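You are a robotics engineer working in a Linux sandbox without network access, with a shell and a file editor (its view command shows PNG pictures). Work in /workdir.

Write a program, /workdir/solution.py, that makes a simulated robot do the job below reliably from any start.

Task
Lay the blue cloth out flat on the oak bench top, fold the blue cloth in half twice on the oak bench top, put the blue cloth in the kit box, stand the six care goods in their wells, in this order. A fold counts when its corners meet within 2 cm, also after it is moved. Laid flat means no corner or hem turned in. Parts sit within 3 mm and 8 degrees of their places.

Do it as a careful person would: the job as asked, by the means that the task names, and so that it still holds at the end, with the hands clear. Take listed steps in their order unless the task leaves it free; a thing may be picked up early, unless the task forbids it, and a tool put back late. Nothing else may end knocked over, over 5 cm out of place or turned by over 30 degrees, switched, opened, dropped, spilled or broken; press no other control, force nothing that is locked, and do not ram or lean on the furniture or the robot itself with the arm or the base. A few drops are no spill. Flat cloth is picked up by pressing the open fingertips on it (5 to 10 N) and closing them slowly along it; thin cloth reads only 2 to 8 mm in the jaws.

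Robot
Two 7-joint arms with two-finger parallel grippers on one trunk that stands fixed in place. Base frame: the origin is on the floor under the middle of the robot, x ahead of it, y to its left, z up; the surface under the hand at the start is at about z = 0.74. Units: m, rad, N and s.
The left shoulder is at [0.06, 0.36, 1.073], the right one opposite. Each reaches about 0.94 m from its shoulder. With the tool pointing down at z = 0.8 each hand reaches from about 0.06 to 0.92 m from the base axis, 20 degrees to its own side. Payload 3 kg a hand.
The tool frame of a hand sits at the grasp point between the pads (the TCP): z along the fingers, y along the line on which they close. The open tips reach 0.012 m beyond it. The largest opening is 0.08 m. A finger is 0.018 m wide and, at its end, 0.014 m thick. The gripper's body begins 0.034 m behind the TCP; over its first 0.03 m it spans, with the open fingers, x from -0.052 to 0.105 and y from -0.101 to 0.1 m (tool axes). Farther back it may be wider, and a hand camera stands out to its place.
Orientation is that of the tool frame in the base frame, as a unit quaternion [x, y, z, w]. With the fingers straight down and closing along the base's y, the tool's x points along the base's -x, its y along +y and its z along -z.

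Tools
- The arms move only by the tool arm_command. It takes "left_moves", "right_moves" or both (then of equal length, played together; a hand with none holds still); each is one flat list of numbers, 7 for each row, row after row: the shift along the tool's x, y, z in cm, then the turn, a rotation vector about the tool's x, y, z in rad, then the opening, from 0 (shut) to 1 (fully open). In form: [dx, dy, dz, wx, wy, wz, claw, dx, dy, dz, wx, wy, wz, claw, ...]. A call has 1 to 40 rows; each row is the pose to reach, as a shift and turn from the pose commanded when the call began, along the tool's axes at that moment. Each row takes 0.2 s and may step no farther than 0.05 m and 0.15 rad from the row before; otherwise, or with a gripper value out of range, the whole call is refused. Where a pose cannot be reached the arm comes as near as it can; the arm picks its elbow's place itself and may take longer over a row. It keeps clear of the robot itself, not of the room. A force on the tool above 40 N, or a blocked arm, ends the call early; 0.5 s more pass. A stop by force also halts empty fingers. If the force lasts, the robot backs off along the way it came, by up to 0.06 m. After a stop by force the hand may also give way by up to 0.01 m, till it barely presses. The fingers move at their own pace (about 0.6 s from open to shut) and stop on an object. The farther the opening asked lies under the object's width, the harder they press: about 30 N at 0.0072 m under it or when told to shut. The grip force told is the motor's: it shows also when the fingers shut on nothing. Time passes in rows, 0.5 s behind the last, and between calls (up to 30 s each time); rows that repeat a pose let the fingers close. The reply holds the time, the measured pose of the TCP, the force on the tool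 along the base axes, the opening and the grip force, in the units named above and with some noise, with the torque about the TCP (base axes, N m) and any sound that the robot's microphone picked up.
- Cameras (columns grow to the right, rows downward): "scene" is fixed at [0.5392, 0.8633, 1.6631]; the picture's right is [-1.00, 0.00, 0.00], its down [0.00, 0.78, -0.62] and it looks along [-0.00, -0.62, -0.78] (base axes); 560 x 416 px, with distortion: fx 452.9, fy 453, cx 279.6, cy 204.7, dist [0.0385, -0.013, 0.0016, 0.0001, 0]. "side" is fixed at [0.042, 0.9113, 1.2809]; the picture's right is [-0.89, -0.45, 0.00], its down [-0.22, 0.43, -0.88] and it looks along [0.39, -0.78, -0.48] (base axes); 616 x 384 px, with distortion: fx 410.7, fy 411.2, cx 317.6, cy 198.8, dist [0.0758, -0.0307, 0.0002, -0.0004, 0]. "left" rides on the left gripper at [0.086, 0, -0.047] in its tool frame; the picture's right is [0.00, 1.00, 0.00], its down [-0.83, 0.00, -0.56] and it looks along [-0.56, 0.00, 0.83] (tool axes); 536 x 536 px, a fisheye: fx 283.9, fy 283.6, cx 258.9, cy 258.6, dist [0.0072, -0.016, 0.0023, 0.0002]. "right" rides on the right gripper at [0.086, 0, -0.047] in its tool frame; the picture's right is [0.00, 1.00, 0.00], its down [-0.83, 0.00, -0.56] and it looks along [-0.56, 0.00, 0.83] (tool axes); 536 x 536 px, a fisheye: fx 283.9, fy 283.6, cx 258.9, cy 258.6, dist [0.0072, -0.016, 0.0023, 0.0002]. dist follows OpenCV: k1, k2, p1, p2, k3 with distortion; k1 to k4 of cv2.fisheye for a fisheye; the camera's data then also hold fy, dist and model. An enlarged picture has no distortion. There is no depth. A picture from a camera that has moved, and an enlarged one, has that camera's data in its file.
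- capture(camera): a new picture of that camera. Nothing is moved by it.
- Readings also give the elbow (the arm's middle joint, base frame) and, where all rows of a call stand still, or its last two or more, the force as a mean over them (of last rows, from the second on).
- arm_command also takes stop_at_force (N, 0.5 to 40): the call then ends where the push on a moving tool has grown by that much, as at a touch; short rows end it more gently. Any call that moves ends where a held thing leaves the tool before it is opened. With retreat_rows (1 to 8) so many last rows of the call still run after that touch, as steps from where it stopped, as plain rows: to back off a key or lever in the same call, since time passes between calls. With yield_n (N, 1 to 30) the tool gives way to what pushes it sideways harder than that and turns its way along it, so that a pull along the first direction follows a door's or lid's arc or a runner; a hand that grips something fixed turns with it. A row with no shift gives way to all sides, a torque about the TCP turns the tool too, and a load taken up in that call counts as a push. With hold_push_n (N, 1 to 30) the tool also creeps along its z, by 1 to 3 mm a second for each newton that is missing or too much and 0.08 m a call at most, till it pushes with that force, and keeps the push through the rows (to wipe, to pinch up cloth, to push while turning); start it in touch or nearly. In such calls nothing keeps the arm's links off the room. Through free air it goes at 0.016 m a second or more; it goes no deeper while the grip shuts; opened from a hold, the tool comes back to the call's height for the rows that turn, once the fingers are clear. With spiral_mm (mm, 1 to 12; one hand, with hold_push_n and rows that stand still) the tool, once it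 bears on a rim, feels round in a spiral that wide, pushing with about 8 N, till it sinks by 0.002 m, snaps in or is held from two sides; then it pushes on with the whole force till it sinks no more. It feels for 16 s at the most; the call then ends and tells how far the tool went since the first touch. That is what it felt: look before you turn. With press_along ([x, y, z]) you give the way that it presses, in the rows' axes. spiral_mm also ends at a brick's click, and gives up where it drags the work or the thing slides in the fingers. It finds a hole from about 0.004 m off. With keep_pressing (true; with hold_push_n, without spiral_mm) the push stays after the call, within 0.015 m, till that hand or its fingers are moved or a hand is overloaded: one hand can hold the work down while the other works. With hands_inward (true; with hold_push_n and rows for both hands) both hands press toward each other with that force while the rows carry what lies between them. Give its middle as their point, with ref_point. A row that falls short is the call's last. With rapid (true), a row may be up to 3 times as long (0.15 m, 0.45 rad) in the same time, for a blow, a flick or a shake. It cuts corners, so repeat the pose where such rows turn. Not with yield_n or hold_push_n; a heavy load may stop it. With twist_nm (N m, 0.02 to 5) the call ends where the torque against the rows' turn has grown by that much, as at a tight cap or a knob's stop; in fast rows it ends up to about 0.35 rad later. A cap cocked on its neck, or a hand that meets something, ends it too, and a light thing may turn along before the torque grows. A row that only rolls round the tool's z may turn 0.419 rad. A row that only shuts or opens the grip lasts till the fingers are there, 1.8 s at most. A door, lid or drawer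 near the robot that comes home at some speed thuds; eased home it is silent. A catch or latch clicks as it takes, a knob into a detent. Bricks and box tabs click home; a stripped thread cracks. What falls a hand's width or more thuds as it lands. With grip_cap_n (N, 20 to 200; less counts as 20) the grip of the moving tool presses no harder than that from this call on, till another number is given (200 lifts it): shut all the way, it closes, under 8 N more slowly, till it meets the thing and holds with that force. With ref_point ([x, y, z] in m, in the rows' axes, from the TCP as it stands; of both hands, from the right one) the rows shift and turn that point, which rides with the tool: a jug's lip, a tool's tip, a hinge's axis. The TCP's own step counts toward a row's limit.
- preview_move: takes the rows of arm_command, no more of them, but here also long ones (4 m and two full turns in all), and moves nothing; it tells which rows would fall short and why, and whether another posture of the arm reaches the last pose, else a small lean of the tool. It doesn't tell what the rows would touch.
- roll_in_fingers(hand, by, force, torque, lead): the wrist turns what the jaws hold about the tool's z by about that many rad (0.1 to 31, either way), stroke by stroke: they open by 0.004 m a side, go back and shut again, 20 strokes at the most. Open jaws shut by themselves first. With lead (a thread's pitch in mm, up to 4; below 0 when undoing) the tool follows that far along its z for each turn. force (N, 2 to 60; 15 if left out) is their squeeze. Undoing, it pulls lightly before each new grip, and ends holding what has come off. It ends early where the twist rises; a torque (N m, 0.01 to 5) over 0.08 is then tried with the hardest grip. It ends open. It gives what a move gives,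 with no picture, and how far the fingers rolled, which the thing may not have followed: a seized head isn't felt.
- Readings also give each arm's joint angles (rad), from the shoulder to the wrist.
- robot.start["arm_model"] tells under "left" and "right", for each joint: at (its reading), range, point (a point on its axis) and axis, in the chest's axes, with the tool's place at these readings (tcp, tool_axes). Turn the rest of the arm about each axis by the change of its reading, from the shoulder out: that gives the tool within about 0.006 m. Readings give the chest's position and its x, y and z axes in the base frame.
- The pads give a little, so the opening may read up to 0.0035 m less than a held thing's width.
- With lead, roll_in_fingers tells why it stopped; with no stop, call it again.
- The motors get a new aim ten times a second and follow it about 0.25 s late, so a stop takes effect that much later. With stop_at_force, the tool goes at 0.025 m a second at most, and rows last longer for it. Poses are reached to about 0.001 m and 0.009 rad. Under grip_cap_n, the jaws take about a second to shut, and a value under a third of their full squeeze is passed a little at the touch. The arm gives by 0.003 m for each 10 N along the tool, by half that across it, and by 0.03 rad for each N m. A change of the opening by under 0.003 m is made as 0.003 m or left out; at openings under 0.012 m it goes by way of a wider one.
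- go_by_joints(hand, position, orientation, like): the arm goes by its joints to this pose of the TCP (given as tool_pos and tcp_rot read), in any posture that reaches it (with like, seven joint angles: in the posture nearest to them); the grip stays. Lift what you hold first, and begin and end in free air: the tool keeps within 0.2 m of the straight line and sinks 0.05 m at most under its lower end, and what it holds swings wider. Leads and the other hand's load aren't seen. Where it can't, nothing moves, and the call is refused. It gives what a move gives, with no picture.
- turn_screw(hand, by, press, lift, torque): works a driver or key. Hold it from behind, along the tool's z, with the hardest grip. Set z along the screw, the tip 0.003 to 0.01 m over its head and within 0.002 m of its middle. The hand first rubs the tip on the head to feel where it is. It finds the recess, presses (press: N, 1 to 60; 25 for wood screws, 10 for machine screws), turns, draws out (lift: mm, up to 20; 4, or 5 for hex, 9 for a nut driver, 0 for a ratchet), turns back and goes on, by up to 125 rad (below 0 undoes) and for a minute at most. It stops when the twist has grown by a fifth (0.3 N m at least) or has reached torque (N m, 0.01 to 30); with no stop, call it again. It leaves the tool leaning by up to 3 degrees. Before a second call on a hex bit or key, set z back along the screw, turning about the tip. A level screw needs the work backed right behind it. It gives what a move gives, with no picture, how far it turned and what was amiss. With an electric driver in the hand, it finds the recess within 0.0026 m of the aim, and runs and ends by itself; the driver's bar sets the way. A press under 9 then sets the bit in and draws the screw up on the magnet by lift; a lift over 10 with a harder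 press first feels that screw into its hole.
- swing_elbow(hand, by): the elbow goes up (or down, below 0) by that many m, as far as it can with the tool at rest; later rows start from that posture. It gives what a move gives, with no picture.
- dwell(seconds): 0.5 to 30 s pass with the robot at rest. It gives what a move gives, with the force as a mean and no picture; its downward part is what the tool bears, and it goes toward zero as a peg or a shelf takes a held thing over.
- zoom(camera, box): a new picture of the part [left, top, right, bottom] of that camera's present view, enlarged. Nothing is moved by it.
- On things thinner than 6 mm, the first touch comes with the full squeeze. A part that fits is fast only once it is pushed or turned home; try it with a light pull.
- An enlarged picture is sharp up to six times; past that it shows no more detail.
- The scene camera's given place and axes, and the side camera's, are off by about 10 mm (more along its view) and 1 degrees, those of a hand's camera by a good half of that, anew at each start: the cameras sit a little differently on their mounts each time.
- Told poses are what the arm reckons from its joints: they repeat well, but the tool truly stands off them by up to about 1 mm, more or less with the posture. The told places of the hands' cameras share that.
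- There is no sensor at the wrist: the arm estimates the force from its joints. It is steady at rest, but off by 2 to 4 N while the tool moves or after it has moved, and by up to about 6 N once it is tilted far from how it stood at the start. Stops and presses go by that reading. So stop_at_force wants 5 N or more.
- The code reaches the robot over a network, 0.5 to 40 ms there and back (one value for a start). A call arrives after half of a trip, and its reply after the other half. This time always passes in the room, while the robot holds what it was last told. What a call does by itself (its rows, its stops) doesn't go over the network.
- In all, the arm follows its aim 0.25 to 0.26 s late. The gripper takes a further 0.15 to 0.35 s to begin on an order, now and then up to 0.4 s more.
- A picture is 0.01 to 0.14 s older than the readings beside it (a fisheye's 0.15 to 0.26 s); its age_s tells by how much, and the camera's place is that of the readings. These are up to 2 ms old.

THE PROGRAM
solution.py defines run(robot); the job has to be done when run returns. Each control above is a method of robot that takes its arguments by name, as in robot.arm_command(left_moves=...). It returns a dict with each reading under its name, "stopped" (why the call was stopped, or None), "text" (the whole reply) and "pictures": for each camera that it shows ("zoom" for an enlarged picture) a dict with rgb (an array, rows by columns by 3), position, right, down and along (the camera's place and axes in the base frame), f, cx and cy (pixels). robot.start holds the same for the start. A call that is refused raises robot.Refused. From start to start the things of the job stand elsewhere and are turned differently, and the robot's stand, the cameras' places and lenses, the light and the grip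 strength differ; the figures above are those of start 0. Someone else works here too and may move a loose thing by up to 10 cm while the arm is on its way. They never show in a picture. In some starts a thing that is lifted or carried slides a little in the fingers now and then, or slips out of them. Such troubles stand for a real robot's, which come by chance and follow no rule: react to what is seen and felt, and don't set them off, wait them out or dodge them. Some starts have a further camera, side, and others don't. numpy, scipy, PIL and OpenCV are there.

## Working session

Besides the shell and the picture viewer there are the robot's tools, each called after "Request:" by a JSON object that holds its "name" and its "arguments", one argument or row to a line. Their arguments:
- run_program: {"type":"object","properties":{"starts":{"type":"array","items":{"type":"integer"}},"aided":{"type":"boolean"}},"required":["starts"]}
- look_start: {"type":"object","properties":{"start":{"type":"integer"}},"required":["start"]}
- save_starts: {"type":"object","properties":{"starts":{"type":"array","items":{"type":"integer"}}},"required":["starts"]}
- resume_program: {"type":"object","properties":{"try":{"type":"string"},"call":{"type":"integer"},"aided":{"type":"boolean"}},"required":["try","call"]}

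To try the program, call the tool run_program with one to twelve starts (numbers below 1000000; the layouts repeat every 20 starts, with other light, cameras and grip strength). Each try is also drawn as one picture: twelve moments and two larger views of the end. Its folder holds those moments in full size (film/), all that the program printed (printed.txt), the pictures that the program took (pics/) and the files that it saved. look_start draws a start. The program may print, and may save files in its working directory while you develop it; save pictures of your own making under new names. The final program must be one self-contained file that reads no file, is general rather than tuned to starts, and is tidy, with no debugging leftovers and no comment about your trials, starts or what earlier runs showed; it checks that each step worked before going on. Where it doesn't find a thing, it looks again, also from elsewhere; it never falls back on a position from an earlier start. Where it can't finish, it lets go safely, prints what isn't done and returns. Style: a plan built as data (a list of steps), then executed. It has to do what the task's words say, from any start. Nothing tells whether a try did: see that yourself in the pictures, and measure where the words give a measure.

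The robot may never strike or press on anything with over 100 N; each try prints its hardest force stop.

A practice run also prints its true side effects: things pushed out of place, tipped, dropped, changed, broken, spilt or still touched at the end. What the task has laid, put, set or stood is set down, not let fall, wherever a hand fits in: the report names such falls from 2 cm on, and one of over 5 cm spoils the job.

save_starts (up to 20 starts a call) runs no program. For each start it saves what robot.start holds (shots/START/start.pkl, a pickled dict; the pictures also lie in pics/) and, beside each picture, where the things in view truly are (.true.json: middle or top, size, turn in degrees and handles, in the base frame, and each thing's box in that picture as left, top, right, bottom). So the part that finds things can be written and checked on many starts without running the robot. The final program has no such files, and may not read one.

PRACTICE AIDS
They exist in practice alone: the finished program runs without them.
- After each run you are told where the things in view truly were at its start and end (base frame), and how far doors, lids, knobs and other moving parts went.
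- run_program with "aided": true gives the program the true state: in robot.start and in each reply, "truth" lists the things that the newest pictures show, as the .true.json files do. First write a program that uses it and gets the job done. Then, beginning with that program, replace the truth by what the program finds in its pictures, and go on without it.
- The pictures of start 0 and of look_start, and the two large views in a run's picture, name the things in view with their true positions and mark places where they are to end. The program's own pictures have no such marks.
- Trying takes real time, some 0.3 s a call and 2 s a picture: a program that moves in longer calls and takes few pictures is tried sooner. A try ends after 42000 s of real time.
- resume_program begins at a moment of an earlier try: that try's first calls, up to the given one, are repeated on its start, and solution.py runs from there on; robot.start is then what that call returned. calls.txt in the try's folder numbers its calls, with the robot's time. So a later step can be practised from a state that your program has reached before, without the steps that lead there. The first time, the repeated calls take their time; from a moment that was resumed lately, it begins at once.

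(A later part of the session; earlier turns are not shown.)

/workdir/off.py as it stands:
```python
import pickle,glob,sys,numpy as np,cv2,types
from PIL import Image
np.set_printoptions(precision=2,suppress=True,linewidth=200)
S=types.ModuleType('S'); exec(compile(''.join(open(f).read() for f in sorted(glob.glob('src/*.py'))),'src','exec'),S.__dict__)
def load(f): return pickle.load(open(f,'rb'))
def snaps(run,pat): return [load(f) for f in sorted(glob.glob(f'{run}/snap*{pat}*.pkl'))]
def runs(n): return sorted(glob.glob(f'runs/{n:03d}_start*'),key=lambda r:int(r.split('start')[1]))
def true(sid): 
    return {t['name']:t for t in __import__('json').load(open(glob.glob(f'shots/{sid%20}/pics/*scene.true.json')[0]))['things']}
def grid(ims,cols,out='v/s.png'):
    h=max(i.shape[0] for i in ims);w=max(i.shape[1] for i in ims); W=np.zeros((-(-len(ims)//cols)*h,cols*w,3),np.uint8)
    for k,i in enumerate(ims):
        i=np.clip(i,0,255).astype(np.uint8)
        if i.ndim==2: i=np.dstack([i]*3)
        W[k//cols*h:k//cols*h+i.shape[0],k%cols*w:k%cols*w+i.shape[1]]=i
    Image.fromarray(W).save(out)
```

View /workdir/v/s.png

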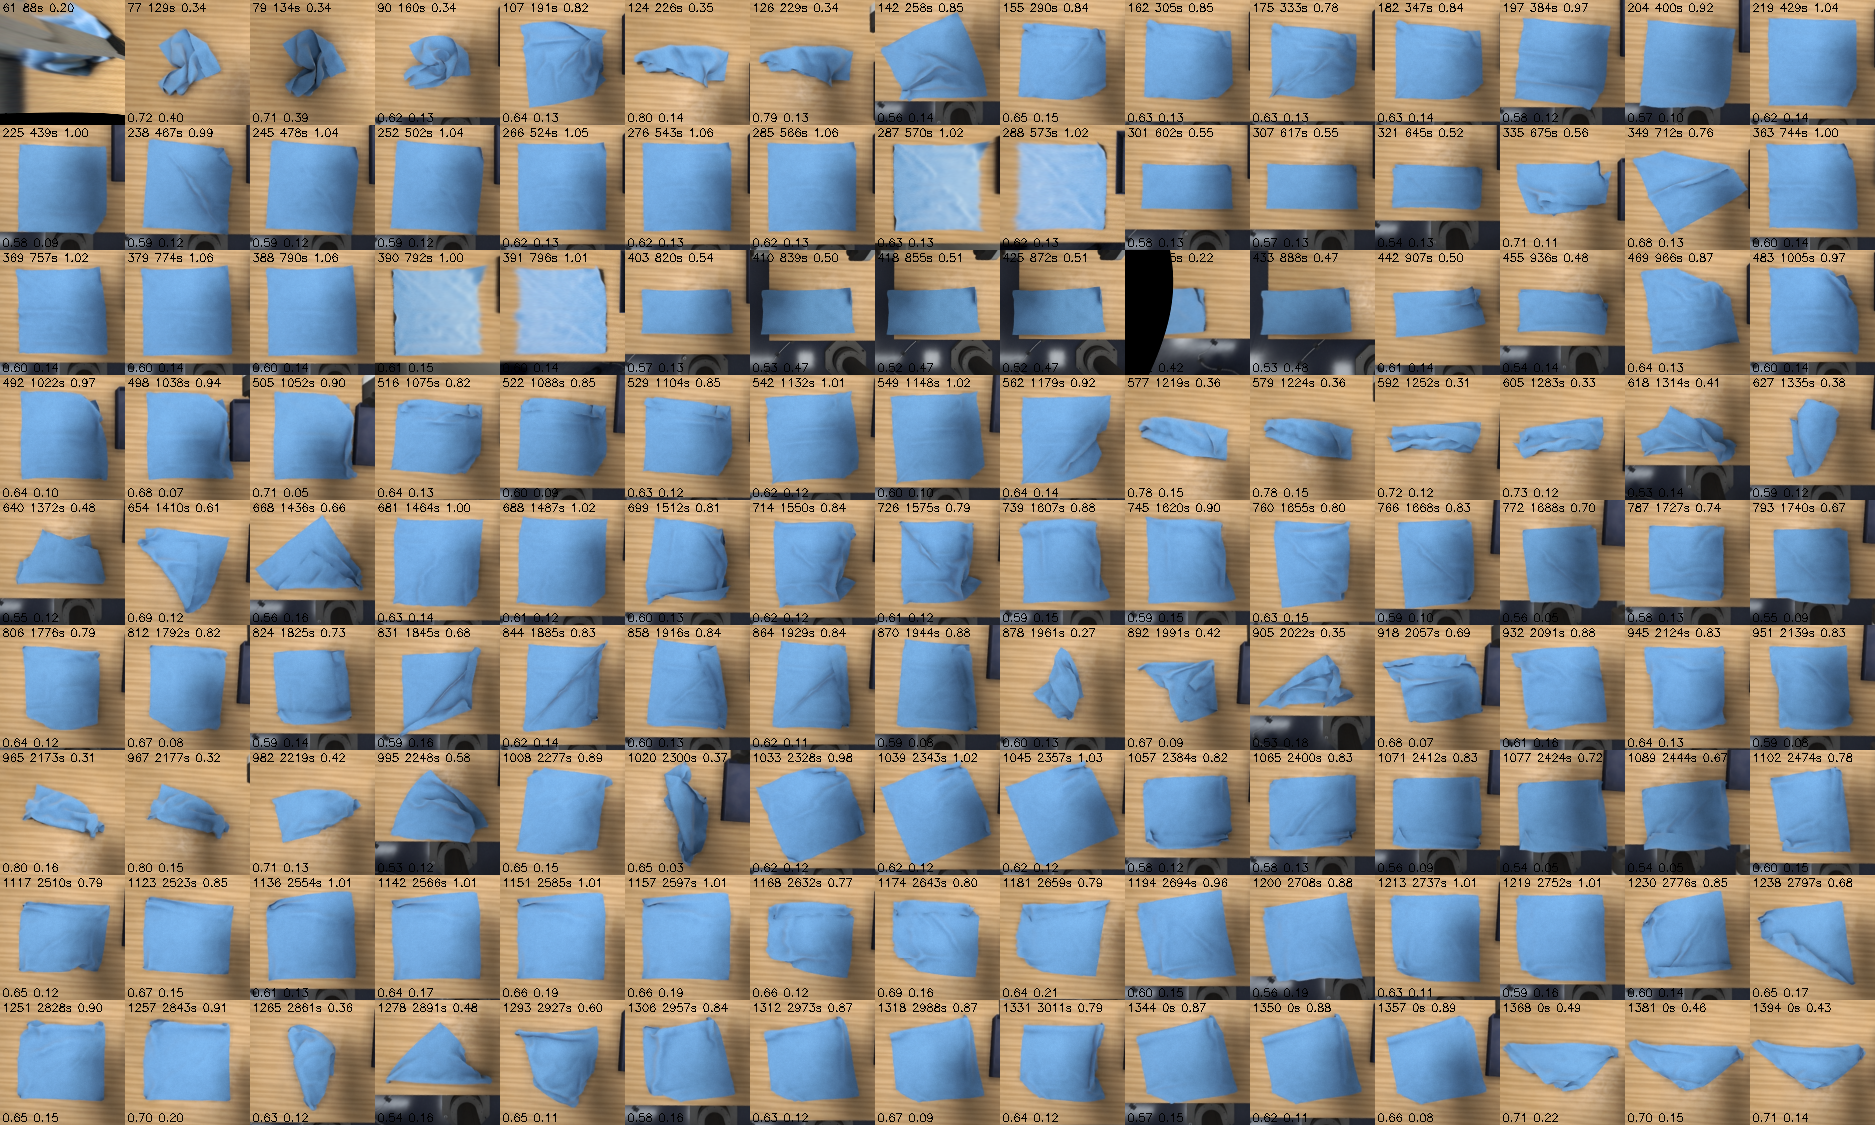

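```bash
cd /workdir; ls; wc -l src/*.py solution.py; cmp solution.py good_124.py && echo same
```

```text
build.sh
cam.py
dev
g_cloth_before_two.py
gap.py
good_124.py
kin.py
lg.sh
lint.py
m1.txt
m2.txt
mock.py
mock2.py
mounts6.pkl
odd.sh
off.py
pics
queue.txt
r.sh
rr.sh
rs.sh
runs
seq.sh
sh2.py
sheet.py
shots
solution.py
src
src_037
src_053
src_060
src_065
src_077
src_100
src_110
src_117b
src_123
src_124
src_old
start0
sumrun.sh
sumstarts.py
t1.py
t10.py
t11.py
t12.py
t13.py
t14.py
t15.py
t16.py
t17.py
t18.py
t19.py
t2.py
t20.py
t21.py
t22.py
t23.py
t24.py
t25.py
t26.py
t27.py
t28.py
t29.py
t3.py
t30.py
t31.py
t32.py
t33.py
t34.py
t35.py
t36.py
t37.py
t38.py
t39.py
t39b.py
t4.py
t40.py
t41.py
t42.py
t43.py
t44.py
t45.py
t46.py
t47.py
t48.py
t49.py
t5.py
t50.py
t51.py
t52.py
t53.py
t54.py
t55.py
t56.py
t57.py
t58.py
t59.py
t6.py
t60.py
t61.py
t62.py
t63.py
t64.py
t65.py
t66.py
t67.py
t68.py
t69.py
t7.py
t70.py
t71.py
t72.py
t73.py
t74.py
t75.py
t76.py
t77.py
t78.py
t8.py
t9.py
v
   426 src/a_core.py
    63 src/b_bench.py
   220 src/c_find.py
   130 src/d_shape.py
   200 src/e_room.py
   331 src/f_goods.py
   589 src/g_cloth.py
    62 src/h_plan.py
  2021 solution.py
  4042 total
same
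```

```bash
cd /workdir; sed -n 1,300p src/g_cloth.py
```

```text
# ---------------------------------------------------------------- handling the cloth

# heights of the fingertips over the bench: short of the cloth, just clear of one layer, bearing on it
HOVER, SKIM, PRESS = 0.006, 0.0032, 0.001
PINCH_GAP = 0.044
DRAG_GAP = 0.07
ARM_ROOM = 0.034                # that is kept between the arms
SWINGS = (0, -0.4, 0.4, -0.8, 0.8)
STILL = np.zeros(2)

# where a hand comes down: the heading of the ridge that it would pinch up, its opening, and how far it then slides
Spot = namedtuple("Spot", "xy ridge gap sweep", defaults=(PINCH_GAP, STILL))


class Cloth:
    """Looks at the cloth, pinches it and lets it go."""

    def __init__(self, arms, room):
        self.arms, self.room = arms, room
        self.shape = None
        self.shunned = []           # hands and places at which a pinch has just failed

    def outline_in(self, view, warmest=-0.02, grain=0.001):
        room = self.room
        low, high = room.edges[[0, 2]] + 0.003, room.edges[[1, 3]] - 0.003
        plan = view.plan(low, high, BENCH_Z + 0.002, grain)
        blue = ((warmth(plan) < warmest) & (plan[..., 1] > (0.96 - 2 * warmest) * plan[..., 0])).astype(np.uint8)
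        box = room.bay + turned([(-0.11, -0.11), (-0.11, 0.11), (0.22, 0.11), (0.22, -0.11)], room.box_heading())
        in_box = cv2.fillConvexPoly(np.zeros_like(blue), np.int32((box - low)[:, ::-1] / grain), 1)
        blue &= (in_box == 0) | (plan[..., 1] > 1.28 * plan[..., 0] + 3)
        labels = cv2.connectedComponents(cv2.morphologyEx(blue, cv2.MORPH_OPEN, np.ones((3, 3))))[1]
        bluest = np.argmax(np.bincount(labels.ravel(), ((labels > 0) * (0.02 + (warmth(plan) < -0.2))).ravel()))
        outline, area = max(outlines((labels == bluest) & (labels > 0), low, grain), key=lambda f: f[1], default=(None, 0.0))
        return Shape(outline) if area > 0.004 else None

    def aside(self, hand):
        """Where a hand waits while the other one works on the cloth."""
        return Pose(0.58, self.room.work[1] + 0.44 * SIDE[hand], 0.96, -SIDE[hand] * np.pi / 2)

    def see(self, around=None):
        """Finds the cloth's outline from above; looks from elsewhere if it is not under the camera."""
        work = self.room.work
        if around is None:
            around = work if self.shape else work + [0, 0.15]
        for shift in ((0, 0), (0, 0.25), (0, -0.25), (0.15, 0.1), (-0.1, 0.1)):
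            above = {h: view_pose(h, around - [0, 0.02 * SIDE[h]], -SIDE[h] * np.pi / 2, 0.38, 0.45) for h in HANDS}
            hand, other = sorted(HANDS, key=lambda h: norm(camera_place(above[h])[:2] - around) + 0.015 * SIDE[h])
            self.shape = self.outline_in(self.arms.look_from(hand, {other: self.aside(other), hand: above[hand]}))
            if self.shape and norm(self.shape.middle - around) < 0.13:
                return self.shape
            around = self.shape.middle if self.shape else work + shift
        raise Trouble("the cloth is not to be seen")

    def curls(self):
        """The corners of the flat cloth, each with how far it sticks out when seen at a slant from across the cloth."""
        flat, found = self.shape, []
        self.arms.travel({h: camera_at(flat.centre + [0, 0.36 * SIDE[h]], -SIDE[h] * np.pi / 2, 0.2, 0.45) for h in HANDS},
                         within=0.06, rest=1)
        for hand in HANDS:
            view = self.arms.look(hand)
            seen = (self.outline_in(view, warmest) for warmest in (-0.02, 0.05, 0.11))      # sheen makes it pale
            slanted = next((shape for shape in seen if shape and 0.92 < shape.share < 1.3), flat)
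            far = sorted(flat.frame, key=lambda corner: corner[1] * SIDE[hand])[:2]
            found += [(-slanted.tip_at(corner).short, corner) for corner in far]
        return found

    def pinch_poses(self, hand, spot, swings=(0,)):
        """Poses for a spot that are in reach and clear of everything, the plainest first, with their cost."""
        middle, options = middle_yaw(hand, spot.xy), []
        if any(h == hand and norm(spot.xy - place) < 0.01 for h, place in self.shunned):
            return []
        cramped = 4 * max(0.42 - norm(spot.xy - SHOULDER[hand][:2]), 0.0)
        for flip, swing, pitch in product((0, np.pi), swings, (0, -0.15, 0.15, -0.3, 0.3, 0.45)):
            pose = over_bench(pitched(spot.xy, 0, wrap(spot.ridge + flip + swing, middle), pitch, spot.gap), HOVER)
            ends = {pose, shifted(pose, spot.sweep)}
            if all(in_reach(hand, p) and self.room.clearance(p) > 0.004 for p in ends):
                strain = 2.5 * max(wrist_strain(hand, p) for p in ends)
                wound = np.interp(abs(pose.yaw - middle), (0, 2.1, 2.65), (0, 0.06, 1.5))
                options.append((cramped + strain + wound + 0.5 * abs(swing) + abs(pitch), pose))
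        return sorted(options)

    def pinch_one(self, hand, spots, swings):
        """The plainest pose for the first of these spots that has one."""
        for spot in spots:
            if options := self.pinch_poses(hand, spot, swings):
                return {hand: options[0][1]}
        raise Trouble(f"the {hand} hand cannot reach the cloth")

    def pinch_pair(self, spots, swings=(0,), turn=0.0):
        """The cost of poses for both hands that leave room between the arms, and the poses (None if there are none)."""
        options = [[(cost, pose, arm_balls(hand, pose)) for cost, pose in self.pinch_poses(hand, spot, swings)
                    if abs(pose.yaw + turn - middle_yaw(hand, self.room.work + [0, 0.12 * SIDE[hand]])) < 2.3]
                   for hand, spot in zip(HANDS, spots)]
        for left, right in sorted(product(*options), key=lambda pair: pair[0][0] + pair[1][0]):
            if room_between(left[2], right[2]) > ARM_ROOM:
                return left[0] + right[0], dict(left=left[1], right=right[1])
        return np.inf, None

    def come_down(self, poses, level=PRESS):
        """Brings the fingertips down to this level, two hands from outside; an idle hand steps aside."""
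        if not poses:
            raise Trouble("the hands cannot both reach the cloth")
        arms = self.arms
        self.shunned += [(h, xy_of(p)) for h, p in poses.items()]
        ways = {h: arms.route(h, self.aside(h)) for h in HANDS}
        for hand, pose in poses.items():
            outside, above = (within_reach(hand, shifted(pose, by, 0.09)) for by in (apart(poses, hand), (0, 0)))
            ways[hand] = arms.route(hand, outside._replace(z=CLEAR_Z)) + [above, over_bench(pose, 0.018)]
        arms.go(ways)
        self.settle(poses, np.linspace(level + 0.006, level, 5))

    def settle(self, poses, levels):
        """Lowers the fingertips level by level: a press that begins in free air, or fast, would bounce."""
        self.arms.move({h: [over_bench(p, level) for level in levels] for h, p in poses.items()})

    def rub(self, slides, gap, rows, force, lead=2, rest=2):
        """Presses on the cloth while each hand slides that far and its fingers go to this gap."""
        poses = {h: self.arms.pose(h) for h in slides}
        ways = {h: [shifted(p, slides[h] * k)._replace(gap=p.gap + (gap - p.gap) * k) for k in np.linspace(0, 1, rows)]
                for h, p in poses.items()}
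        if self.arms.move(ways, lead=lead, rest=rest, hold_push_n=force):
            self.arms.set_gap(slides, gap, rest=rest)

    def pinch(self, poses, drifts=None):
        """Presses the open fingertips on the cloth and shuts them slowly, drifting so that no hem is strained."""
        self.come_down(poses)
        self.rub(drifts or dict.fromkeys(poses, STILL), 0.0, 9, 7, rest=6)
        self.lift(poses, 0.03)
        self.check_hold(poses)

    def drag(self, hand, xy, yaw, places, turn):
        """Presses with open fingers, so firmly that all plies come along, and slides them through these places."""
        self.come_down({hand: over_bench(Pose(*xy, 0, yaw, gap=DRAG_GAP), HOVER)}, PRESS + 0.002)
        pressing = self.arms.pose(hand)
        way = [pressing._replace(x=x, y=y, yaw=pressing.yaw + turn) for x, y in places]
        if self.arms.move({hand: way}, step=0.02, lead=4, rest=2, hold_push_n=10):
            self.arms.go({hand: [p._replace(z=self.arms.pose(hand).z) for p in way[-1:]]}, step=0.02, lead=2, hold_push_n=8)
        self.ease_off([hand], 0.004)

    def lift(self, hands, height, **options):
        self.arms.move({h: [shifted(self.arms.pose(h), (0, 0), height)] for h in hands}, **options)

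    def check_hold(self, hands):
        if min(map(self.arms.gap, hands)) < 0.0007:
            raise Trouble("the cloth is not in the fingers")
        self.shunned = []

    def press_and_slide(self, slides, gap):
        """Irons the cloth under the hands while they slide and their fingers open; then takes them off it."""
        self.settle({h: self.arms.pose(h) for h in slides}, (SKIM, 0.002, PRESS))
        self.rub(slides, gap, 6, 6)
        self.ease_off(slides, 0.0035)

    def ease_off(self, hands, height):
        """Takes the push away slowly, or the cloth would snap back."""
        self.lift(hands, height, step=height / 6)
        self.rise(hands)

    def rise(self, hands):
        poses = {h: self.arms.pose(h) for h in hands}
        self.arms.go({h: [within_reach(h, shifted(p, by, dz)) for by, dz in (((0, 0), 0.07), (apart(poses, h), 0.10))]
                      for h, p in poses.items()}, step=0.025)
        self.shunned = []

    def carry(self, poses, stations, width=None):
        """The ways of one hand, or of two as a pair, through stations (middle, height over the bench, turn so far)."""
        ways = {hand: [] for hand in poses}
        for (middle, height, turn), (hand, pose) in product(stations, poses.items()):
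            offset = xy_of(pose) - middle_of(poses)
            xy = middle + turned(offset * width / 2 / norm(offset) if width else offset, turn)
            moved = Pose(*xy, BENCH_Z + height, pose.yaw + turn, *turned(pose[4:6], turn), 0.0)
            ways[hand].append(within_reach(hand, eased(hand, moved)))
        return ways

    def let_go(self):
        """Lowers the cloth if it hangs from a hand, opens the fingers and takes the hands away."""
        arms = self.arms
        holding = [h for h in HANDS if arms.asked_gap[h] == 0 and arms.gap(h) > 0.0007]
        if holding:
            arms.move({h: [within_reach(h, arms.pose(h)._replace(z=min(arms.pose(h).z, BENCH_Z + 0.05)))] for h in holding})
            arms.set_gap(holding, 0.04)
        arms.part_hands()
        for hand in filter(arms.has_strayed, HANDS):
            arms.by_joints(hand, arms.pose(hand))


def over_bench(pose, level):
    """The pose at the height that leaves its fingertips this far over the bench."""
    lean = norm(np.array(pose[4:6]))
    return pose._replace(z=BENCH_Z + level + TIP * np.cos(lean) + 0.009 * np.sin(lean))


def middle_of(poses):
    return np.mean([xy_of(pose) for pose in poses.values()], axis=0)


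def apart(poses, hand):
    """A step away from the other hand, if there is one: the longer, the closer they are."""
    offset = xy_of(poses[hand]) - middle_of(poses)
    return (len(poses) - 1) * np.clip(0.15 - norm(offset), 0.02, 0.09) * unit(heading(offset))


# ---------------------------------------------------------------- spreading the cloth

GIVE_UP = 3000                  # s on the robot's clock, after which the cloth is not laid out anew
FARTHEST = 0.85                 # x at which the hands can still hang it up
FLAT = 0.006                    # how much a hem of the flat cloth may be short


class Spreader:
    """Works on the cloth until it lies flat."""

    def __init__(self, cloth):
        self.cloth, self.arms, self.room = cloth, cloth.arms, cloth.room
        self.begin()

    def begin(self):
        self.held = []              # the places at which the cloth was last let go
        self.over = False           # whether it was turned over then, which leaves the held hem turned in
        self.ironed = []            # the directions in which it was ironed since
        self.skimmed = []           # the turned-in tips that were skimmed since
        self.largest = 0.0          # the share of its area that has shown at best
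        self.stalls = 0             # how often in a row that has not grown
        self.heaps = 0              # how often in a row the cloth has been far from open

    def spread(self):
        self.begin()
        while self.arms.clock() < GIVE_UP:
            try:
                shape = self.cloth.see()
                if len(self.ironed) >= 2 and shape.is_flat(FLAT + 0.001 * len(self.ironed)):
                    return
                if ends := self.next_stroke(shape):
                    self.stroke(ends)
                else:
                    self.rehang(shape)
            except MISHAPS as trouble:
                print("while spreading the cloth:", trouble)
                self.cloth.let_go()
        raise Trouble("the cloth does not lie flat")

    def next_stroke(self, shape):
        """The two opposite tips to stroke next, or None if stroking will not help."""
        def may_yield(tip):
            return tip.short > BLUNT and all(tip.short < old.short - 0.004 or norm(tip.xy - old.xy) > 0.07
                                             for old in self.skimmed)

        def urge(ends):
            across = ends[0].xy - ends[1].xy
            times = sum(abs(across @ way) > 0.25 for way in self.ironed)
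            return (times == 0) - norm(across) - 0.008 * times

        if not shape.lies_open() or norm(shape.middle - self.room.work) > 0.085:
            return None
        diagonals = [shape.tips()[first::2] for first in (0, 1)]
        if shape.flaps():
            return next((ends for ends in diagonals if any(map(may_yield, ends))), None)
        if shape.is_nearly_square() and norm(shape.sides[0]) > CLOTH_SIDE - 0.012 and not self.over and len(self.ironed) < 4:
            return max(diagonals, key=urge)
        return None

    def stroke(self, ends):
        """Skims two opposite tips outward. If neither is turned in, it irons them and draws their diagonal straight."""
        cloth = self.cloth
        flaps = [tip for tip in ends if tip.short > BLUNT]
        tips = dict(zip(HANDS, sorted(ends, key=lambda tip: -tip.xy[1])))
        across = tips["left"].xy - tips["right"].xy
        outward = {h: SIDE[h] * across / norm(across) for h in HANDS}
        depth = {h: max(0.055, 2 * tip.short + 0.022) for h, tip in tips.items()}
        self.skimmed += flaps
        self.ironed += [] if flaps else [outward["left"]]
        poses = cloth.pinch_pair([Spot(tips[h].xy - depth[h] * outward[h], heading(across), 0.0, (depth[h] + 0.025) * outward[h])
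                                  for h in HANDS], SWINGS)[1]
        cloth.come_down(poses, SKIM)
        beyond = 0.012 if flaps else -0.014
        self.arms.move({h: [over_bench(shifted(p, (depth[h] + beyond) * outward[h]), SKIM)] for h, p in poses.items()},
                       step=0.008)
        if flaps:
            cloth.rise(poses)
        else:
            slack = np.clip(CLOTH_SIDE * np.sqrt(2) - 0.002 - norm(across), 0.002, 0.08)
            cloth.press_and_slide({h: slack / 2 * outward[h] for h in HANDS}, 0.0)

    def tucks(self, shape):
        """The corners that seem to be turned under: laying the cloth down the other way up will bring them out."""
        if self.over or not self.held:
            return []
        flaps = [tip.xy for tip in shape.flaps() if norm(tip.xy - self.held).min() > 0.15]
        if not flaps and len(self.ironed) >= 3 and shape.is_nearly_square():
            return [shape.worst_corner()]
        if not flaps and shape.share > 0.72 and self.stalls % 3 == 2:
            return sorted(shape.frame, key=lambda xy: norm(xy - self.held).min())[2:]
        return flaps

    def rehang(self, shape):
        """Hangs the cloth by two corners and lays it down again; begins anew if that has long been of no use."""
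        self.stalls = 0 if shape.share > self.largest + 0.04 else self.stalls + 1
        self.heaps = self.heaps + 1 if shape.share < 0.7 else 0
```

```bash
cd /workdir; sed -n 300,600p src/g_cloth.py; cat src/h_plan.py
```

```text
        self.heaps = self.heaps + 1 if shape.share < 0.7 else 0
        tucks = self.tucks(shape)
        self.largest, self.ironed, self.skimmed, over = max(self.largest, shape.share), [], [], bool(tucks)
        if over:
            avoid, dislike = tucks, 1.5
        else:
            avoid, dislike = self.held, 3.0 if self.over else 0.9 * (shape.share > 0.56)
        stuck = not self.over and (self.stalls >= 10 or min(self.stalls, self.heaps) >= 4)
        juts = shape.points[:, 1].max() > self.room.edges[3] - 0.01
        poses = not stuck and not juts and self.best_pair(shape, avoid, dislike, deep=shape.share < 0.65 and self.stalls % 2)
        if poses:
            self.stretch_and_lay(shape, poses, over)
            self.held, self.over = [xy_of(self.arms.pose(hand)) for hand in HANDS], over
        else:
            self.begin()
            self.tow(shape, aloft=stuck)

    def best_pair(self, shape, avoid, dislike, deep):
        """The poses for the two vertices most worth holding, or None. One place to avoid costs `dislike`, two far more."""
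        def merit_of(a, b):
            avoided = sum(any(norm(vertex.xy - xy) < 0.08 for xy in avoid) for vertex in (a, b))
            return pair_merit(shape, a, b) - dislike * avoided - 3 * (avoided == 2)

        pairs = [(merit_of(a, b), a, b) for a, b in permutations(shape.vertices, 2)
                 if norm(a.xy - b.xy) > 0.13 and abs(wrap(heading(a.xy - b.xy) - np.pi / 2)) < 1.62]
        best = (max((pair[0] for pair in pairs), default=0) - 1.5 - (dislike + 0.5) * len(avoid), None)
        for merit, a, b in sorted(pairs, key=lambda pair: -pair[0]):
            if merit < best[0]:
                break
            spots = [spot_at(a, deep), spot_at(b, deep)]
            turn = wrap(np.pi / 2 - heading(spots[0].xy - spots[1].xy))
            cost, poses = self.cloth.pinch_pair(spots, SWINGS, turn)
            best = max(best, (merit - 0.8 * cost - 0.25 * abs(turn), poses), key=lambda option: option[0])
        return best[1]

    def tow(self, shape, aloft):
        """Drags the cloth to the work square; from the box's side, or if it is there already, it goes through the air."""
        cloth, work = self.cloth, self.room.work
        way = work - shape.middle
        hand = "right" if way[1] > 0.12 else "left"
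        aloft = aloft or hand == "right" or norm(way) < 0.05
        ahead = shape.points[np.argmax((shape.points - shape.middle) @ way
                                       - 3 * np.abs(cross(shape.points - shape.middle, way)))]
        xy = shape.middle + (0.6 if aloft or shape.share > 0.4 else 0.1) * (ahead - shape.middle)
        spots = chain([Spot(xy, heading(way), 0.05)], (Spot(xy, heading(way), 0.03) for xy in shape.places_near(xy)))
        poses = cloth.pinch_one(hand, spots, np.arange(-1.5, 1.6, 0.5))
        xy = xy_of(poses[hand])
        cloth.pinch(poses)
        if aloft:
            stations = [(xy, 0.30, 0), (work + [0.13, 0], 0.28, 0), (work - [0.11, 0], 0.03, 0)]
        else:
            stations = [(xy + way, 0.045, 0), (xy + way, 0.03, 0)]
        self.arms.go(cloth.carry(poses, stations), within=0.04)
        self.arms.set_gap([hand], 0.05)

    def stretch_and_lay(self, shape, poses, over):
        """Hangs the cloth from both hands, draws it taut and lays it down behind them, the other way up if `over`."""
        arms, cloth = self.arms, self.cloth
        across = xy_of(poses["left"]) - xy_of(poses["right"])
        turn = wrap(np.pi / 2 - heading(across))
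        way = np.array([np.sign(cross(across, shape.middle - middle_of(poses))) * (-1 if over else 1), 0])
        give = {h: SIDE[h] * PINCH_GAP / 2 * abs(cross(unit(p.yaw), across)) / norm(across) for h, p in poses.items()}
        spare = room_between(*(arm_balls(h, poses[h]) for h in HANDS)) - ARM_ROOM
        share = (norm(across) > 0.2) * spare / max(give["left"] - give["right"], spare, 0.001)
        cloth.pinch(poses, {h: -give[h] * share * across / norm(across) for h in HANDS})
        middle, end = middle_of(poses), self.room.work + way * (CLOTH_SIDE / 2 - 0.03)
        start = np.minimum(end - 0.33 * way + [0, 0.02], FARTHEST)
        arms.go(cloth.carry(poses, [(middle + (start - middle) * k ** 2, 0.10 + 0.21 * k ** 0.5, turn * k)
                                    for k in np.linspace(0.1, 1, 5)], arms.span()), within=0.07)
        arms.move(cloth.carry(poses, [(start, 0.31, turn)], 0.35), step=0.005, stop_at_force=6)
        width = arms.span() - 0.005
        end[1] += max(0.0, width - 0.245) * 0.7
        slope = ((0, 0.29), (0.35, 0.235), (0.92, 0.035), (1, 0.03 if over else TIP + HOVER))
        arms.go(cloth.carry(poses, [(start + (end - start) * k, height, turn) for k, height in slope], width), step=0.035)
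        if over:
            arms.set_gap(HANDS, PINCH_GAP)
            cloth.rise(HANDS)
        else:
            cloth.press_and_slide({h: 0.015 * way + [0, give[h]] for h in HANDS}, PINCH_GAP)


def spot_at(vertex, deep):
    """Where to pinch a vertex of the outline. A deep pinch takes one layer."""
    inset = 0.055 if deep else np.clip(0.027 / np.tan(vertex.angle / 2), 0.02, 0.035)
    return Spot(vertex.xy + inset * unit(vertex.inward), vertex.inward)


# ---------------------------------------------------------------- folding the cloth and putting it away

HALF = CLOTH_SIDE / 2
HANG = 0.17                     # a fold this high over the bench leaves both halves hanging
TAUT = 0.241                    # between the hands that hold the first fold
OBLONG, PACK = 0.012, 0.0105    # how far the outline may be off after one fold, and after two
JUT = 0.021                     # of the oblong's end over the bench's edge; a longer end would droop and stay bent
BY_FACES = 0.016                # from that edge to the hand that takes the end by its faces
SHORT_OF, WIDE_OF = 0.001, 0.008    # where that end is laid: the box's rim will push the upper plies back a little
OVER_PACK = 0.006               # height of fingertips that just clear four plies
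# the end's way onto the other end: share of the distance, height, and lean of the fingers towards the fold
LIFTING = ((0.04, 0.03, -0.75), (0.25, 0.075, -0.3), (0.5, 0.09, 0.0), (0.8, 0.07, 0.3))
LANDING = ((0.97, 0.04, 0.42), (1.0, 0.023, 0.42))


class Folder:
    """Folds the flat cloth twice and draws it into the box."""

    def __init__(self, cloth):
        self.cloth, self.arms, self.room = cloth, cloth.arms, cloth.room
        self.closed = None          # the way that the first fold faces; later, the corner where both folds meet
        self.length = None          # of the oblong's open side

    def lower_side(self, line):
        """Which half of the flat cloth is to lie below: the one with the shorter hem, unless a curled corner would be tucked."""
        shape, curls = self.cloth.shape, self.cloth.curls()

        def risk(side):
            a, b = (corner.xy for corner in shape.corners if side * cross(corner.xy - shape.centre, line) > 0)
            curl = max(height for height, xy in curls if side * cross(xy - shape.centre, line) > 0)
            return norm(a - b) + 3 * max(curl - 0.008, 0)

        return np.array([min((-1, 1), key=risk), 0])

    def fold_first(self):
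        """Pinches the middle line near both hems, lifts until both halves hang, and lays them down, the fold leading."""
        arms, cloth, room = self.arms, self.cloth, self.room
        centre, lines = cloth.shape.middle_lines()
        line = max(lines, key=lambda line: abs(line[1]))
        line = line * np.sign(line[1]) * (1 - PINCH_GAP / norm(line))
        way = self.lower_side(line)
        centre = centre - 0.002 * way       # the half that lies below loses a little in the bend
        end = np.array([max(room.edges[0] + 0.085, 0.43), room.work[1]]) + 0.26 * np.maximum(way, 0)
        slope = [(end - before * way, height, np.pi / 2 - heading(line))
                 for before, height in ((0.26, HANG), (0.26, 0.15), (0.13, 0.105), (0.015, 0.03), (0.0, 0.021))]
        poses = cloth.pinch_pair([Spot(centre + SIDE[h] * line / 2, heading(line)) for h in HANDS])[1]
        cloth.pinch(poses)
        width = max(norm(line), TAUT)
        arms.go(cloth.carry(poses, [(centre, HANG, 0), slope[0]], width), step=0.025, rest=2)
        cloth.check_hold(poses)
        arms.go(cloth.carry(poses, slope[1:], width), step=0.025)
        arms.set_gap(poses, 0.03)
        arms.go({h: [within_reach(h, shifted(arms.pose(h), 0.03 * way, 0.02))] for h in poses}, step=0.02)
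        cloth.rise(poses)
        self.closed = way
        if not cloth.see(end - 0.07 * way).is_oblong(HALF, CLOTH_SIDE, OBLONG + self.leeway(), rounded=0.016):
            raise Trouble("the halves do not lie on each other")
        self.length = norm(np.subtract(*self.open_corners()))

    def open_corners(self):
        """The ends of the oblong's open side, the right one first."""
        corners = sorted((corner.xy for corner in self.cloth.shape.corners), key=lambda xy: xy @ self.closed)
        return sorted(corners[:2], key=lambda xy: xy[1])

    def open_side(self):
        """The right end of the oblong's open side, the direction of that side, and the one from it to the fold."""
        foot, head = self.open_corners()
        along = unit(heading(head - foot))
        return foot, along, turned(along, -self.closed[0] * np.pi / 2)

    def lane(self):
        """The x nearest to the oblong's at which it can go to the bench's left edge and be taken there."""
        room = self.room
        others = room.bystanders[room.bystanders[:, 1] > room.work[1] - 0.15, 0]

        def cost(x):
            outside = Pose(x - 0.035 * self.closed[0], room.edges[3] + BY_FACES + 0.03, BENCH_Z, lean_y=-1.15)
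            return (abs(x - self.cloth.shape.centre[0]) + 20 * max(norm(wrist_of("left", outside)) - 0.68, 0)
                    + 20 * (0.17 - np.abs(others - x).min(initial=0.17)))

        return min(np.arange(max(room.edges[0] + 0.09, 0.42), 0.75, 0.01), key=cost)

    def slide_over_edge(self):
        """Slides the oblong until its left end juts out over the bench's edge."""
        arms, cloth, room = self.arms, self.cloth, self.room
        lane = self.lane()
        for _ in range(3):
            foot, along, across = self.open_side()
            xy = foot + (self.length - 0.045) * along + HALF / 2 * across
            goal = np.array([lane, room.edges[3] + JUT - 0.045])
            yaw = wrap(heading(along), middle_yaw("left", xy), np.pi)
            cloth.drag("left", xy, yaw, [(lane, (xy[1] + 2 * goal[1]) / 3), goal], np.pi / 2 - heading(along))
            view = arms.look_from("left", {"left": view_pose("left", goal - [0, 0.08], 0.0, 0.3, 0.45)})
            room.measure_left_edge(view)
            cloth.shape = cloth.outline_in(view)
            if not cloth.shape or len(cloth.shape.vertices) < 4:
                raise Trouble("the oblong is not at the bench's edge")
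            foot, along, _ = self.open_side()
            if abs(foot[1] + self.length - room.edges[3] - JUT) < 0.005 and abs(along[0]) < 0.1:
                return
        raise Trouble("the oblong's end does not jut out as it should")

    def fold_second(self):
        """Takes both plies of the jutting end by their faces and carries them over onto the other end."""
        arms, cloth, room = self.arms, self.cloth, self.room
        foot, along, across = self.open_side()
        foot = foot + 0.038 * across
        held = (room.edges[3] + BY_FACES - foot[1]) / along[1]
        landed = self.length - held + SHORT_OF

        def pose(distance, height, lean, gap):
            xy = foot + distance * along - WIDE_OF * (held - distance) / (held - landed) * across
            return Pose(*xy, BENCH_Z + height, heading(along) - np.pi / 2, *(lean * along), gap)

        def arc(stations):
            return [pose(held + (landed - held) * share, height, lean, 0.0) for share, height, lean in stations]

        arms.go({"left": [pose(held + 0.03, 0.16, -0.5, FULL_GAP), pose(held + 0.035, 0.02, -1.15, FULL_GAP),
                          pose(held + 0.03, 0.002, -1.15, FULL_GAP), pose(held, 0.002, -1.15, FULL_GAP)]}, rest=1)
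        arms.move({"left": [pose(held, 0.002, -1.15, gap) for gap in np.linspace(0.07, 0, 6)]}, rest=4)
        arms.go({"left": arc(LIFTING)}, step=0.022, rest=1)
        cloth.check_hold(["left"])
        foot = foot + self.hem_from(foot, along) * along
        arms.go({"left": arc(LANDING)}, step=0.022)
        arms.set_gap(["left"], 0.03, rest=2)
        arms.go({"left": [pose(landed - 0.03, 0.026, 0.42, 0.03), pose(landed - 0.05, 0.054, 0.42, 0.03)]}, step=0.015)
        cloth.rise(["left"])
        self.closed = across + along
        self.check_pack(foot + HALF / 2 * along, PACK + 0.004)

    def hem_from(self, xy, along):
        """How far the oblong's lying end has slid from this place while the other end was taken up."""
        shape = self.cloth.outline_in(self.arms.look("left"))
        offsets = shape.points - xy if shape else np.zeros((0, 2))
        slid = offsets[(np.abs(cross(offsets, along)) < 0.025) & (np.abs(offsets @ along) < 0.04)] @ along
        return float(np.median(slid[slid < slid.min() + 0.012])) if len(slid) > 10 else 0.0

    def smooth_pack(self):
        """Skims the pack towards its open corner, which lays the top corner down."""
        cloth, centre, outward = self.cloth, self.cloth.shape.centre, -self.closed_corner()
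        poses = cloth.pinch_one("left", [Spot(centre + 0.03 * outward, heading(outward), 0.0, 0.085 * outward)], SWINGS)
        cloth.come_down(poses, OVER_PACK)
        self.arms.move({"left": [over_bench(shifted(poses["left"], 0.085 * outward), OVER_PACK)]}, step=0.008)
        cloth.rise(poses)
        self.check_pack(centre, PACK)

    def check_pack(self, around, within):
        side = HALF + 0.004         # the upper plies stand out until the box's rim has pushed them back
        if not self.cloth.see(around).is_oblong(side, side, within + self.leeway(), rounded=within + 0.008):
            raise Trouble("the quarters do not lie on each other")

    def leeway(self):
        """The checks ask for less once there is little time left to begin anew."""
        return np.interp(self.arms.clock(), (GIVE_UP - 900, GIVE_UP - 300), (0.0, 0.004))

    def closed_corner(self):
        """The direction of the pack's diagonal that ends where both folds meet."""
        shape = self.cloth.shape
        return max((unit(heading(corner - shape.centre)) for corner in shape.frame), key=lambda way: way @ self.closed)

    def bring_to_box(self):
        """Slides the pack to the box's far left corner, turning it so that its closed corner faces that one."""
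        room, centre = self.room, self.cloth.shape.centre
        room.look_at_box()
        goal = room.bay + turned((-0.27, 0.16), room.box_heading())
        goal = goal - [max(norm(goal - SHOULDER["left"][:2]) - 0.76, 0) * 1.25, 0]
        self.closed, before = unit(room.box_heading() - np.pi / 4), self.closed_corner()
        turn = wrap(heading(self.closed) - heading(before), -0.5)
        self.cloth.drag("left", centre, middle_yaw("left", (centre + goal) / 2) - turn / 2, [goal], turn)
        self.check_pack(goal, PACK + 0.002)

    def stow(self):
        """Pinches the pack's closed corner and draws the pack along the compartment's diagonal, over the rim into it."""
        arms, cloth, room = self.arms, self.cloth, self.room
        way, into = self.closed_corner(), unit(room.box_heading() - np.pi / 4)
        xy = cloth.shape.centre + way * (((cloth.shape.points - cloth.shape.centre) @ way).max() - 0.017)
        stations = [(room.bay + along * into, height, wrap(heading(into) - heading(way)))
                    for along, height in ((-0.15, 0.067), (-0.03, 0.067), (0.062, 0.034), (0.081, 0.028))]

        def path(pose):
            """The hand's body is tipped at the end, to pass over the goods that stand beside the box."""
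            over_rim, inside, *laying = cloth.carry({"right": pose}, stations)["right"]
            return [over_rim, inside] + [leant(p, turned(0.2 * into, -np.pi / 2)) for p in laying]

        options = [(cost - 50 * min(0.015, *map(room.goods_clearance, path(pose))), pose)
                   for cost, pose in cloth.pinch_poses("right", Spot(xy, heading(way), 0.06))]
        if not options:
            raise Trouble("the right hand cannot reach the pack")
        pose = min(options)[1]
        cloth.pinch({"right": pose})
        arms.go({"right": path(pose)}, step=0.02)
        arms.set_gap(["right"], 0.024)
        cloth.rise(["right"])
        room.look_at_box()
        self.check_stowed()

    def check_stowed(self, within=0.013):
        room = self.room
        shape = self.cloth.see(room.bay)
        if np.abs(turned(shape.points - room.bay, -room.box_heading())).max() > BAY_SIDE / 2 + 0.013:
            raise Trouble("the cloth is not inside the box")
        if not shape.is_oblong(HALF, HALF, within + self.leeway(), rounded=0.03):
            raise Trouble("the cloth has not stayed folded")


# ---------------------------------------------------------------- the plan

# undo: how to let go after a failure; back: how many steps earlier to begin again; vital: later steps depend on it
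Step = namedtuple("Step", "name action undo tries back vital", defaults=(3, 0, True))


def make_plan(arms):
    room = Room(arms)
    goods, cloth = Goods(arms, room), Cloth(arms, room)
    spreader, folder = Spreader(cloth), Folder(cloth)
    return [
        Step("look over the bench", room.survey, arms.part_hands),
        *[Step(f"get the {good.name} out of the cloth's way", partial(goods.clear_away, good), goods.let_go,
               tries=5, vital=False) for good in GOODS],
        Step("lay the cloth out flat", spreader.spread, cloth.let_go, tries=1),
        Step("fold the cloth in half", folder.fold_first, cloth.let_go, tries=20, back=1),
        Step("slide the cloth's end over the bench's edge", folder.slide_over_edge, cloth.let_go, tries=20, back=2),
        Step("fold the cloth in half again", folder.fold_second, cloth.let_go, tries=20, back=3),
        Step("smooth the folded cloth", folder.smooth_pack, cloth.let_go, tries=20, back=4),
        Step("slide the folded cloth to the kit box", folder.bring_to_box, cloth.let_go, tries=20, back=5),
        Step("put the cloth in the kit box", folder.stow, cloth.let_go, tries=20, back=6),
        *[Step(f"stand the {good.name} in its well", partial(goods.stand_in_well, good), goods.let_go,
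               tries=5, vital=False) for good in GOODS],
        Step("have every good in its well", goods.check_all, goods.let_go, tries=4, back=len(GOODS), vital=False),
        Step("have the cloth still folded in the box", partial(folder.check_stowed, 0.016), arms.part_hands,
             tries=2, vital=False),
    ]


def execute(plan):
    """Takes the steps in their order, repeating those that fail. Returns the names of those not done."""
    failures, done, index = Counter(), set(), 0
    while index < len(plan):
        step = plan[index]
        try:
            step.action()
            done.add(index)
            index += 1
        except MISHAPS as trouble:
            print(f"could not {step.name}: {trouble}")
            with suppress(*MISHAPS):
                step.undo()
            failures[index] += 1
            done -= set(range(index - step.back, index + 1)) if step.vital else {index}
            if failures[index] < step.tries:
                index -= step.back
            elif step.vital:
                break
            else:
                failures[index] = 0
                index += 1
    return [step.name for index, step in enumerate(plan) if index not in done]


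def run(robot):
    arms = Arms(robot)
    left_undone = execute(make_plan(arms))
    with suppress(Trouble):
        arms.travel({hand: parked(hand) for hand in HANDS})
    print("not done: " + "; ".join(left_undone) if left_undone else "the job is done")
```

```bash
cd /workdir; cat gap.py; ls runs | tail -30; cat t76.py; ls runs/124*196* | head -30
```

```text
import numpy as np
C={196:[[0.62, -0.298, 0.745], [0.618, -0.296, 0.752], [0.622, -0.295, 0.747], [0.618, -0.3, 0.747]],
197:[[0.606, -0.039, 0.745], [0.602, -0.041, 0.752], [0.612, -0.041, 0.75], [0.612, -0.059, 0.75]],
198:[[0.639, -0.096, 0.759], [0.654, -0.09, 0.745], [0.656, -0.091, 0.745], [0.659, -0.102, 0.745]],
199:[[0.611, -0.195, 0.752], [0.608, -0.196, 0.745], [0.605, -0.201, 0.746], [0.613, -0.194, 0.751]],
200:[[0.673, -0.146, 0.749], [0.662, -0.152, 0.747], [0.665, -0.151, 0.745], [0.673, -0.161, 0.751]],
201:[[0.729, -0.258, 0.745], [0.73, -0.259, 0.745], [0.738, -0.256, 0.748], [0.734, -0.258, 0.749]],
202:[[0.569, -0.194, 0.749], [0.566, -0.196, 0.746], [0.567, -0.194, 0.745], [0.563, -0.2, 0.757]],
203:[[0.685, -0.113, 0.753], [0.684, -0.112, 0.752], [0.687, -0.111, 0.748], [0.682, -0.123, 0.755]],
204:[[0.726, -0.197, 0.754], [0.723, -0.21, 0.747], [0.725, -0.207, 0.745], [0.72, -0.199, 0.754]],
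205:[[0.623, -0.069, 0.745], [0.625, -0.063, 0.746], [0.62, -0.058, 0.749], [0.617, -0.068, 0.745]],
213:[[0.779, -0.145, 0.748], [0.776, -0.147, 0.746], [0.778, -0.145, 0.745], [0.773, -0.147, 0.757]]}
for k,c in C.items():
    c=np.array(c)*1000; d=c[:,None]-c; print(k,round(np.linalg.norm(d,axis=2).max(),1),round(np.linalg.norm(d[...,:2],axis=2).max(),1))
120_start189
120_start190
120_start193
120_start195
121_start158
122_start158
123_start160
123_start161
123_start162
123_start163
123_start164
123_start165
123_start166
123_start167
123_start168
123_start171
123_start174
123_start177
124_start196
124_start197
124_start198
124_start199
124_start200
124_start201
124_start202
124_start203
124_start204
124_start205
124_start212
124_start213
from off import *
import re,sys
# room between the arms at two-handed pinches, blocked or not
B=[];OK=[]
for f in sorted(sum((glob.glob(f'runs/{r}_*/log.txt') for r in sys.argv[1:]),[])):
    for l in open(f):
        if ' L=[' in l and ' R=[' in l and ("'hold_push_n': 7" in l or 'blocked' in l):
            P=[S.Pose(*eval(re.search(h+r'=(\[.*?\])',l).group(1))) for h in 'LR']
            a,b=S.arm_balls('left',P[0]),S.arm_balls('right',P[1]); D=S.norm(a[:,None,:3]-b[:,:3])-a[:,3:]-b[:,3]
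            i,j=np.unravel_index(D.argmin(),D.shape); q=re.findall(r'q3=(\S+)',l)
            if 'blocked' in l: print(f[5:17],l.split()[0],round(D.min()*1000),i,j,q,np.round([P[0].yaw,P[1].yaw],2),l[l.index('STOP')+13:].strip()[:70])
            else: OK.append(D.min()*1000)
print(len(OK),np.histogram(OK,[0,30,35,40,45,50,60,80,500]))
calls.txt
film
film.png
pics
printed.txt
solution.py
```

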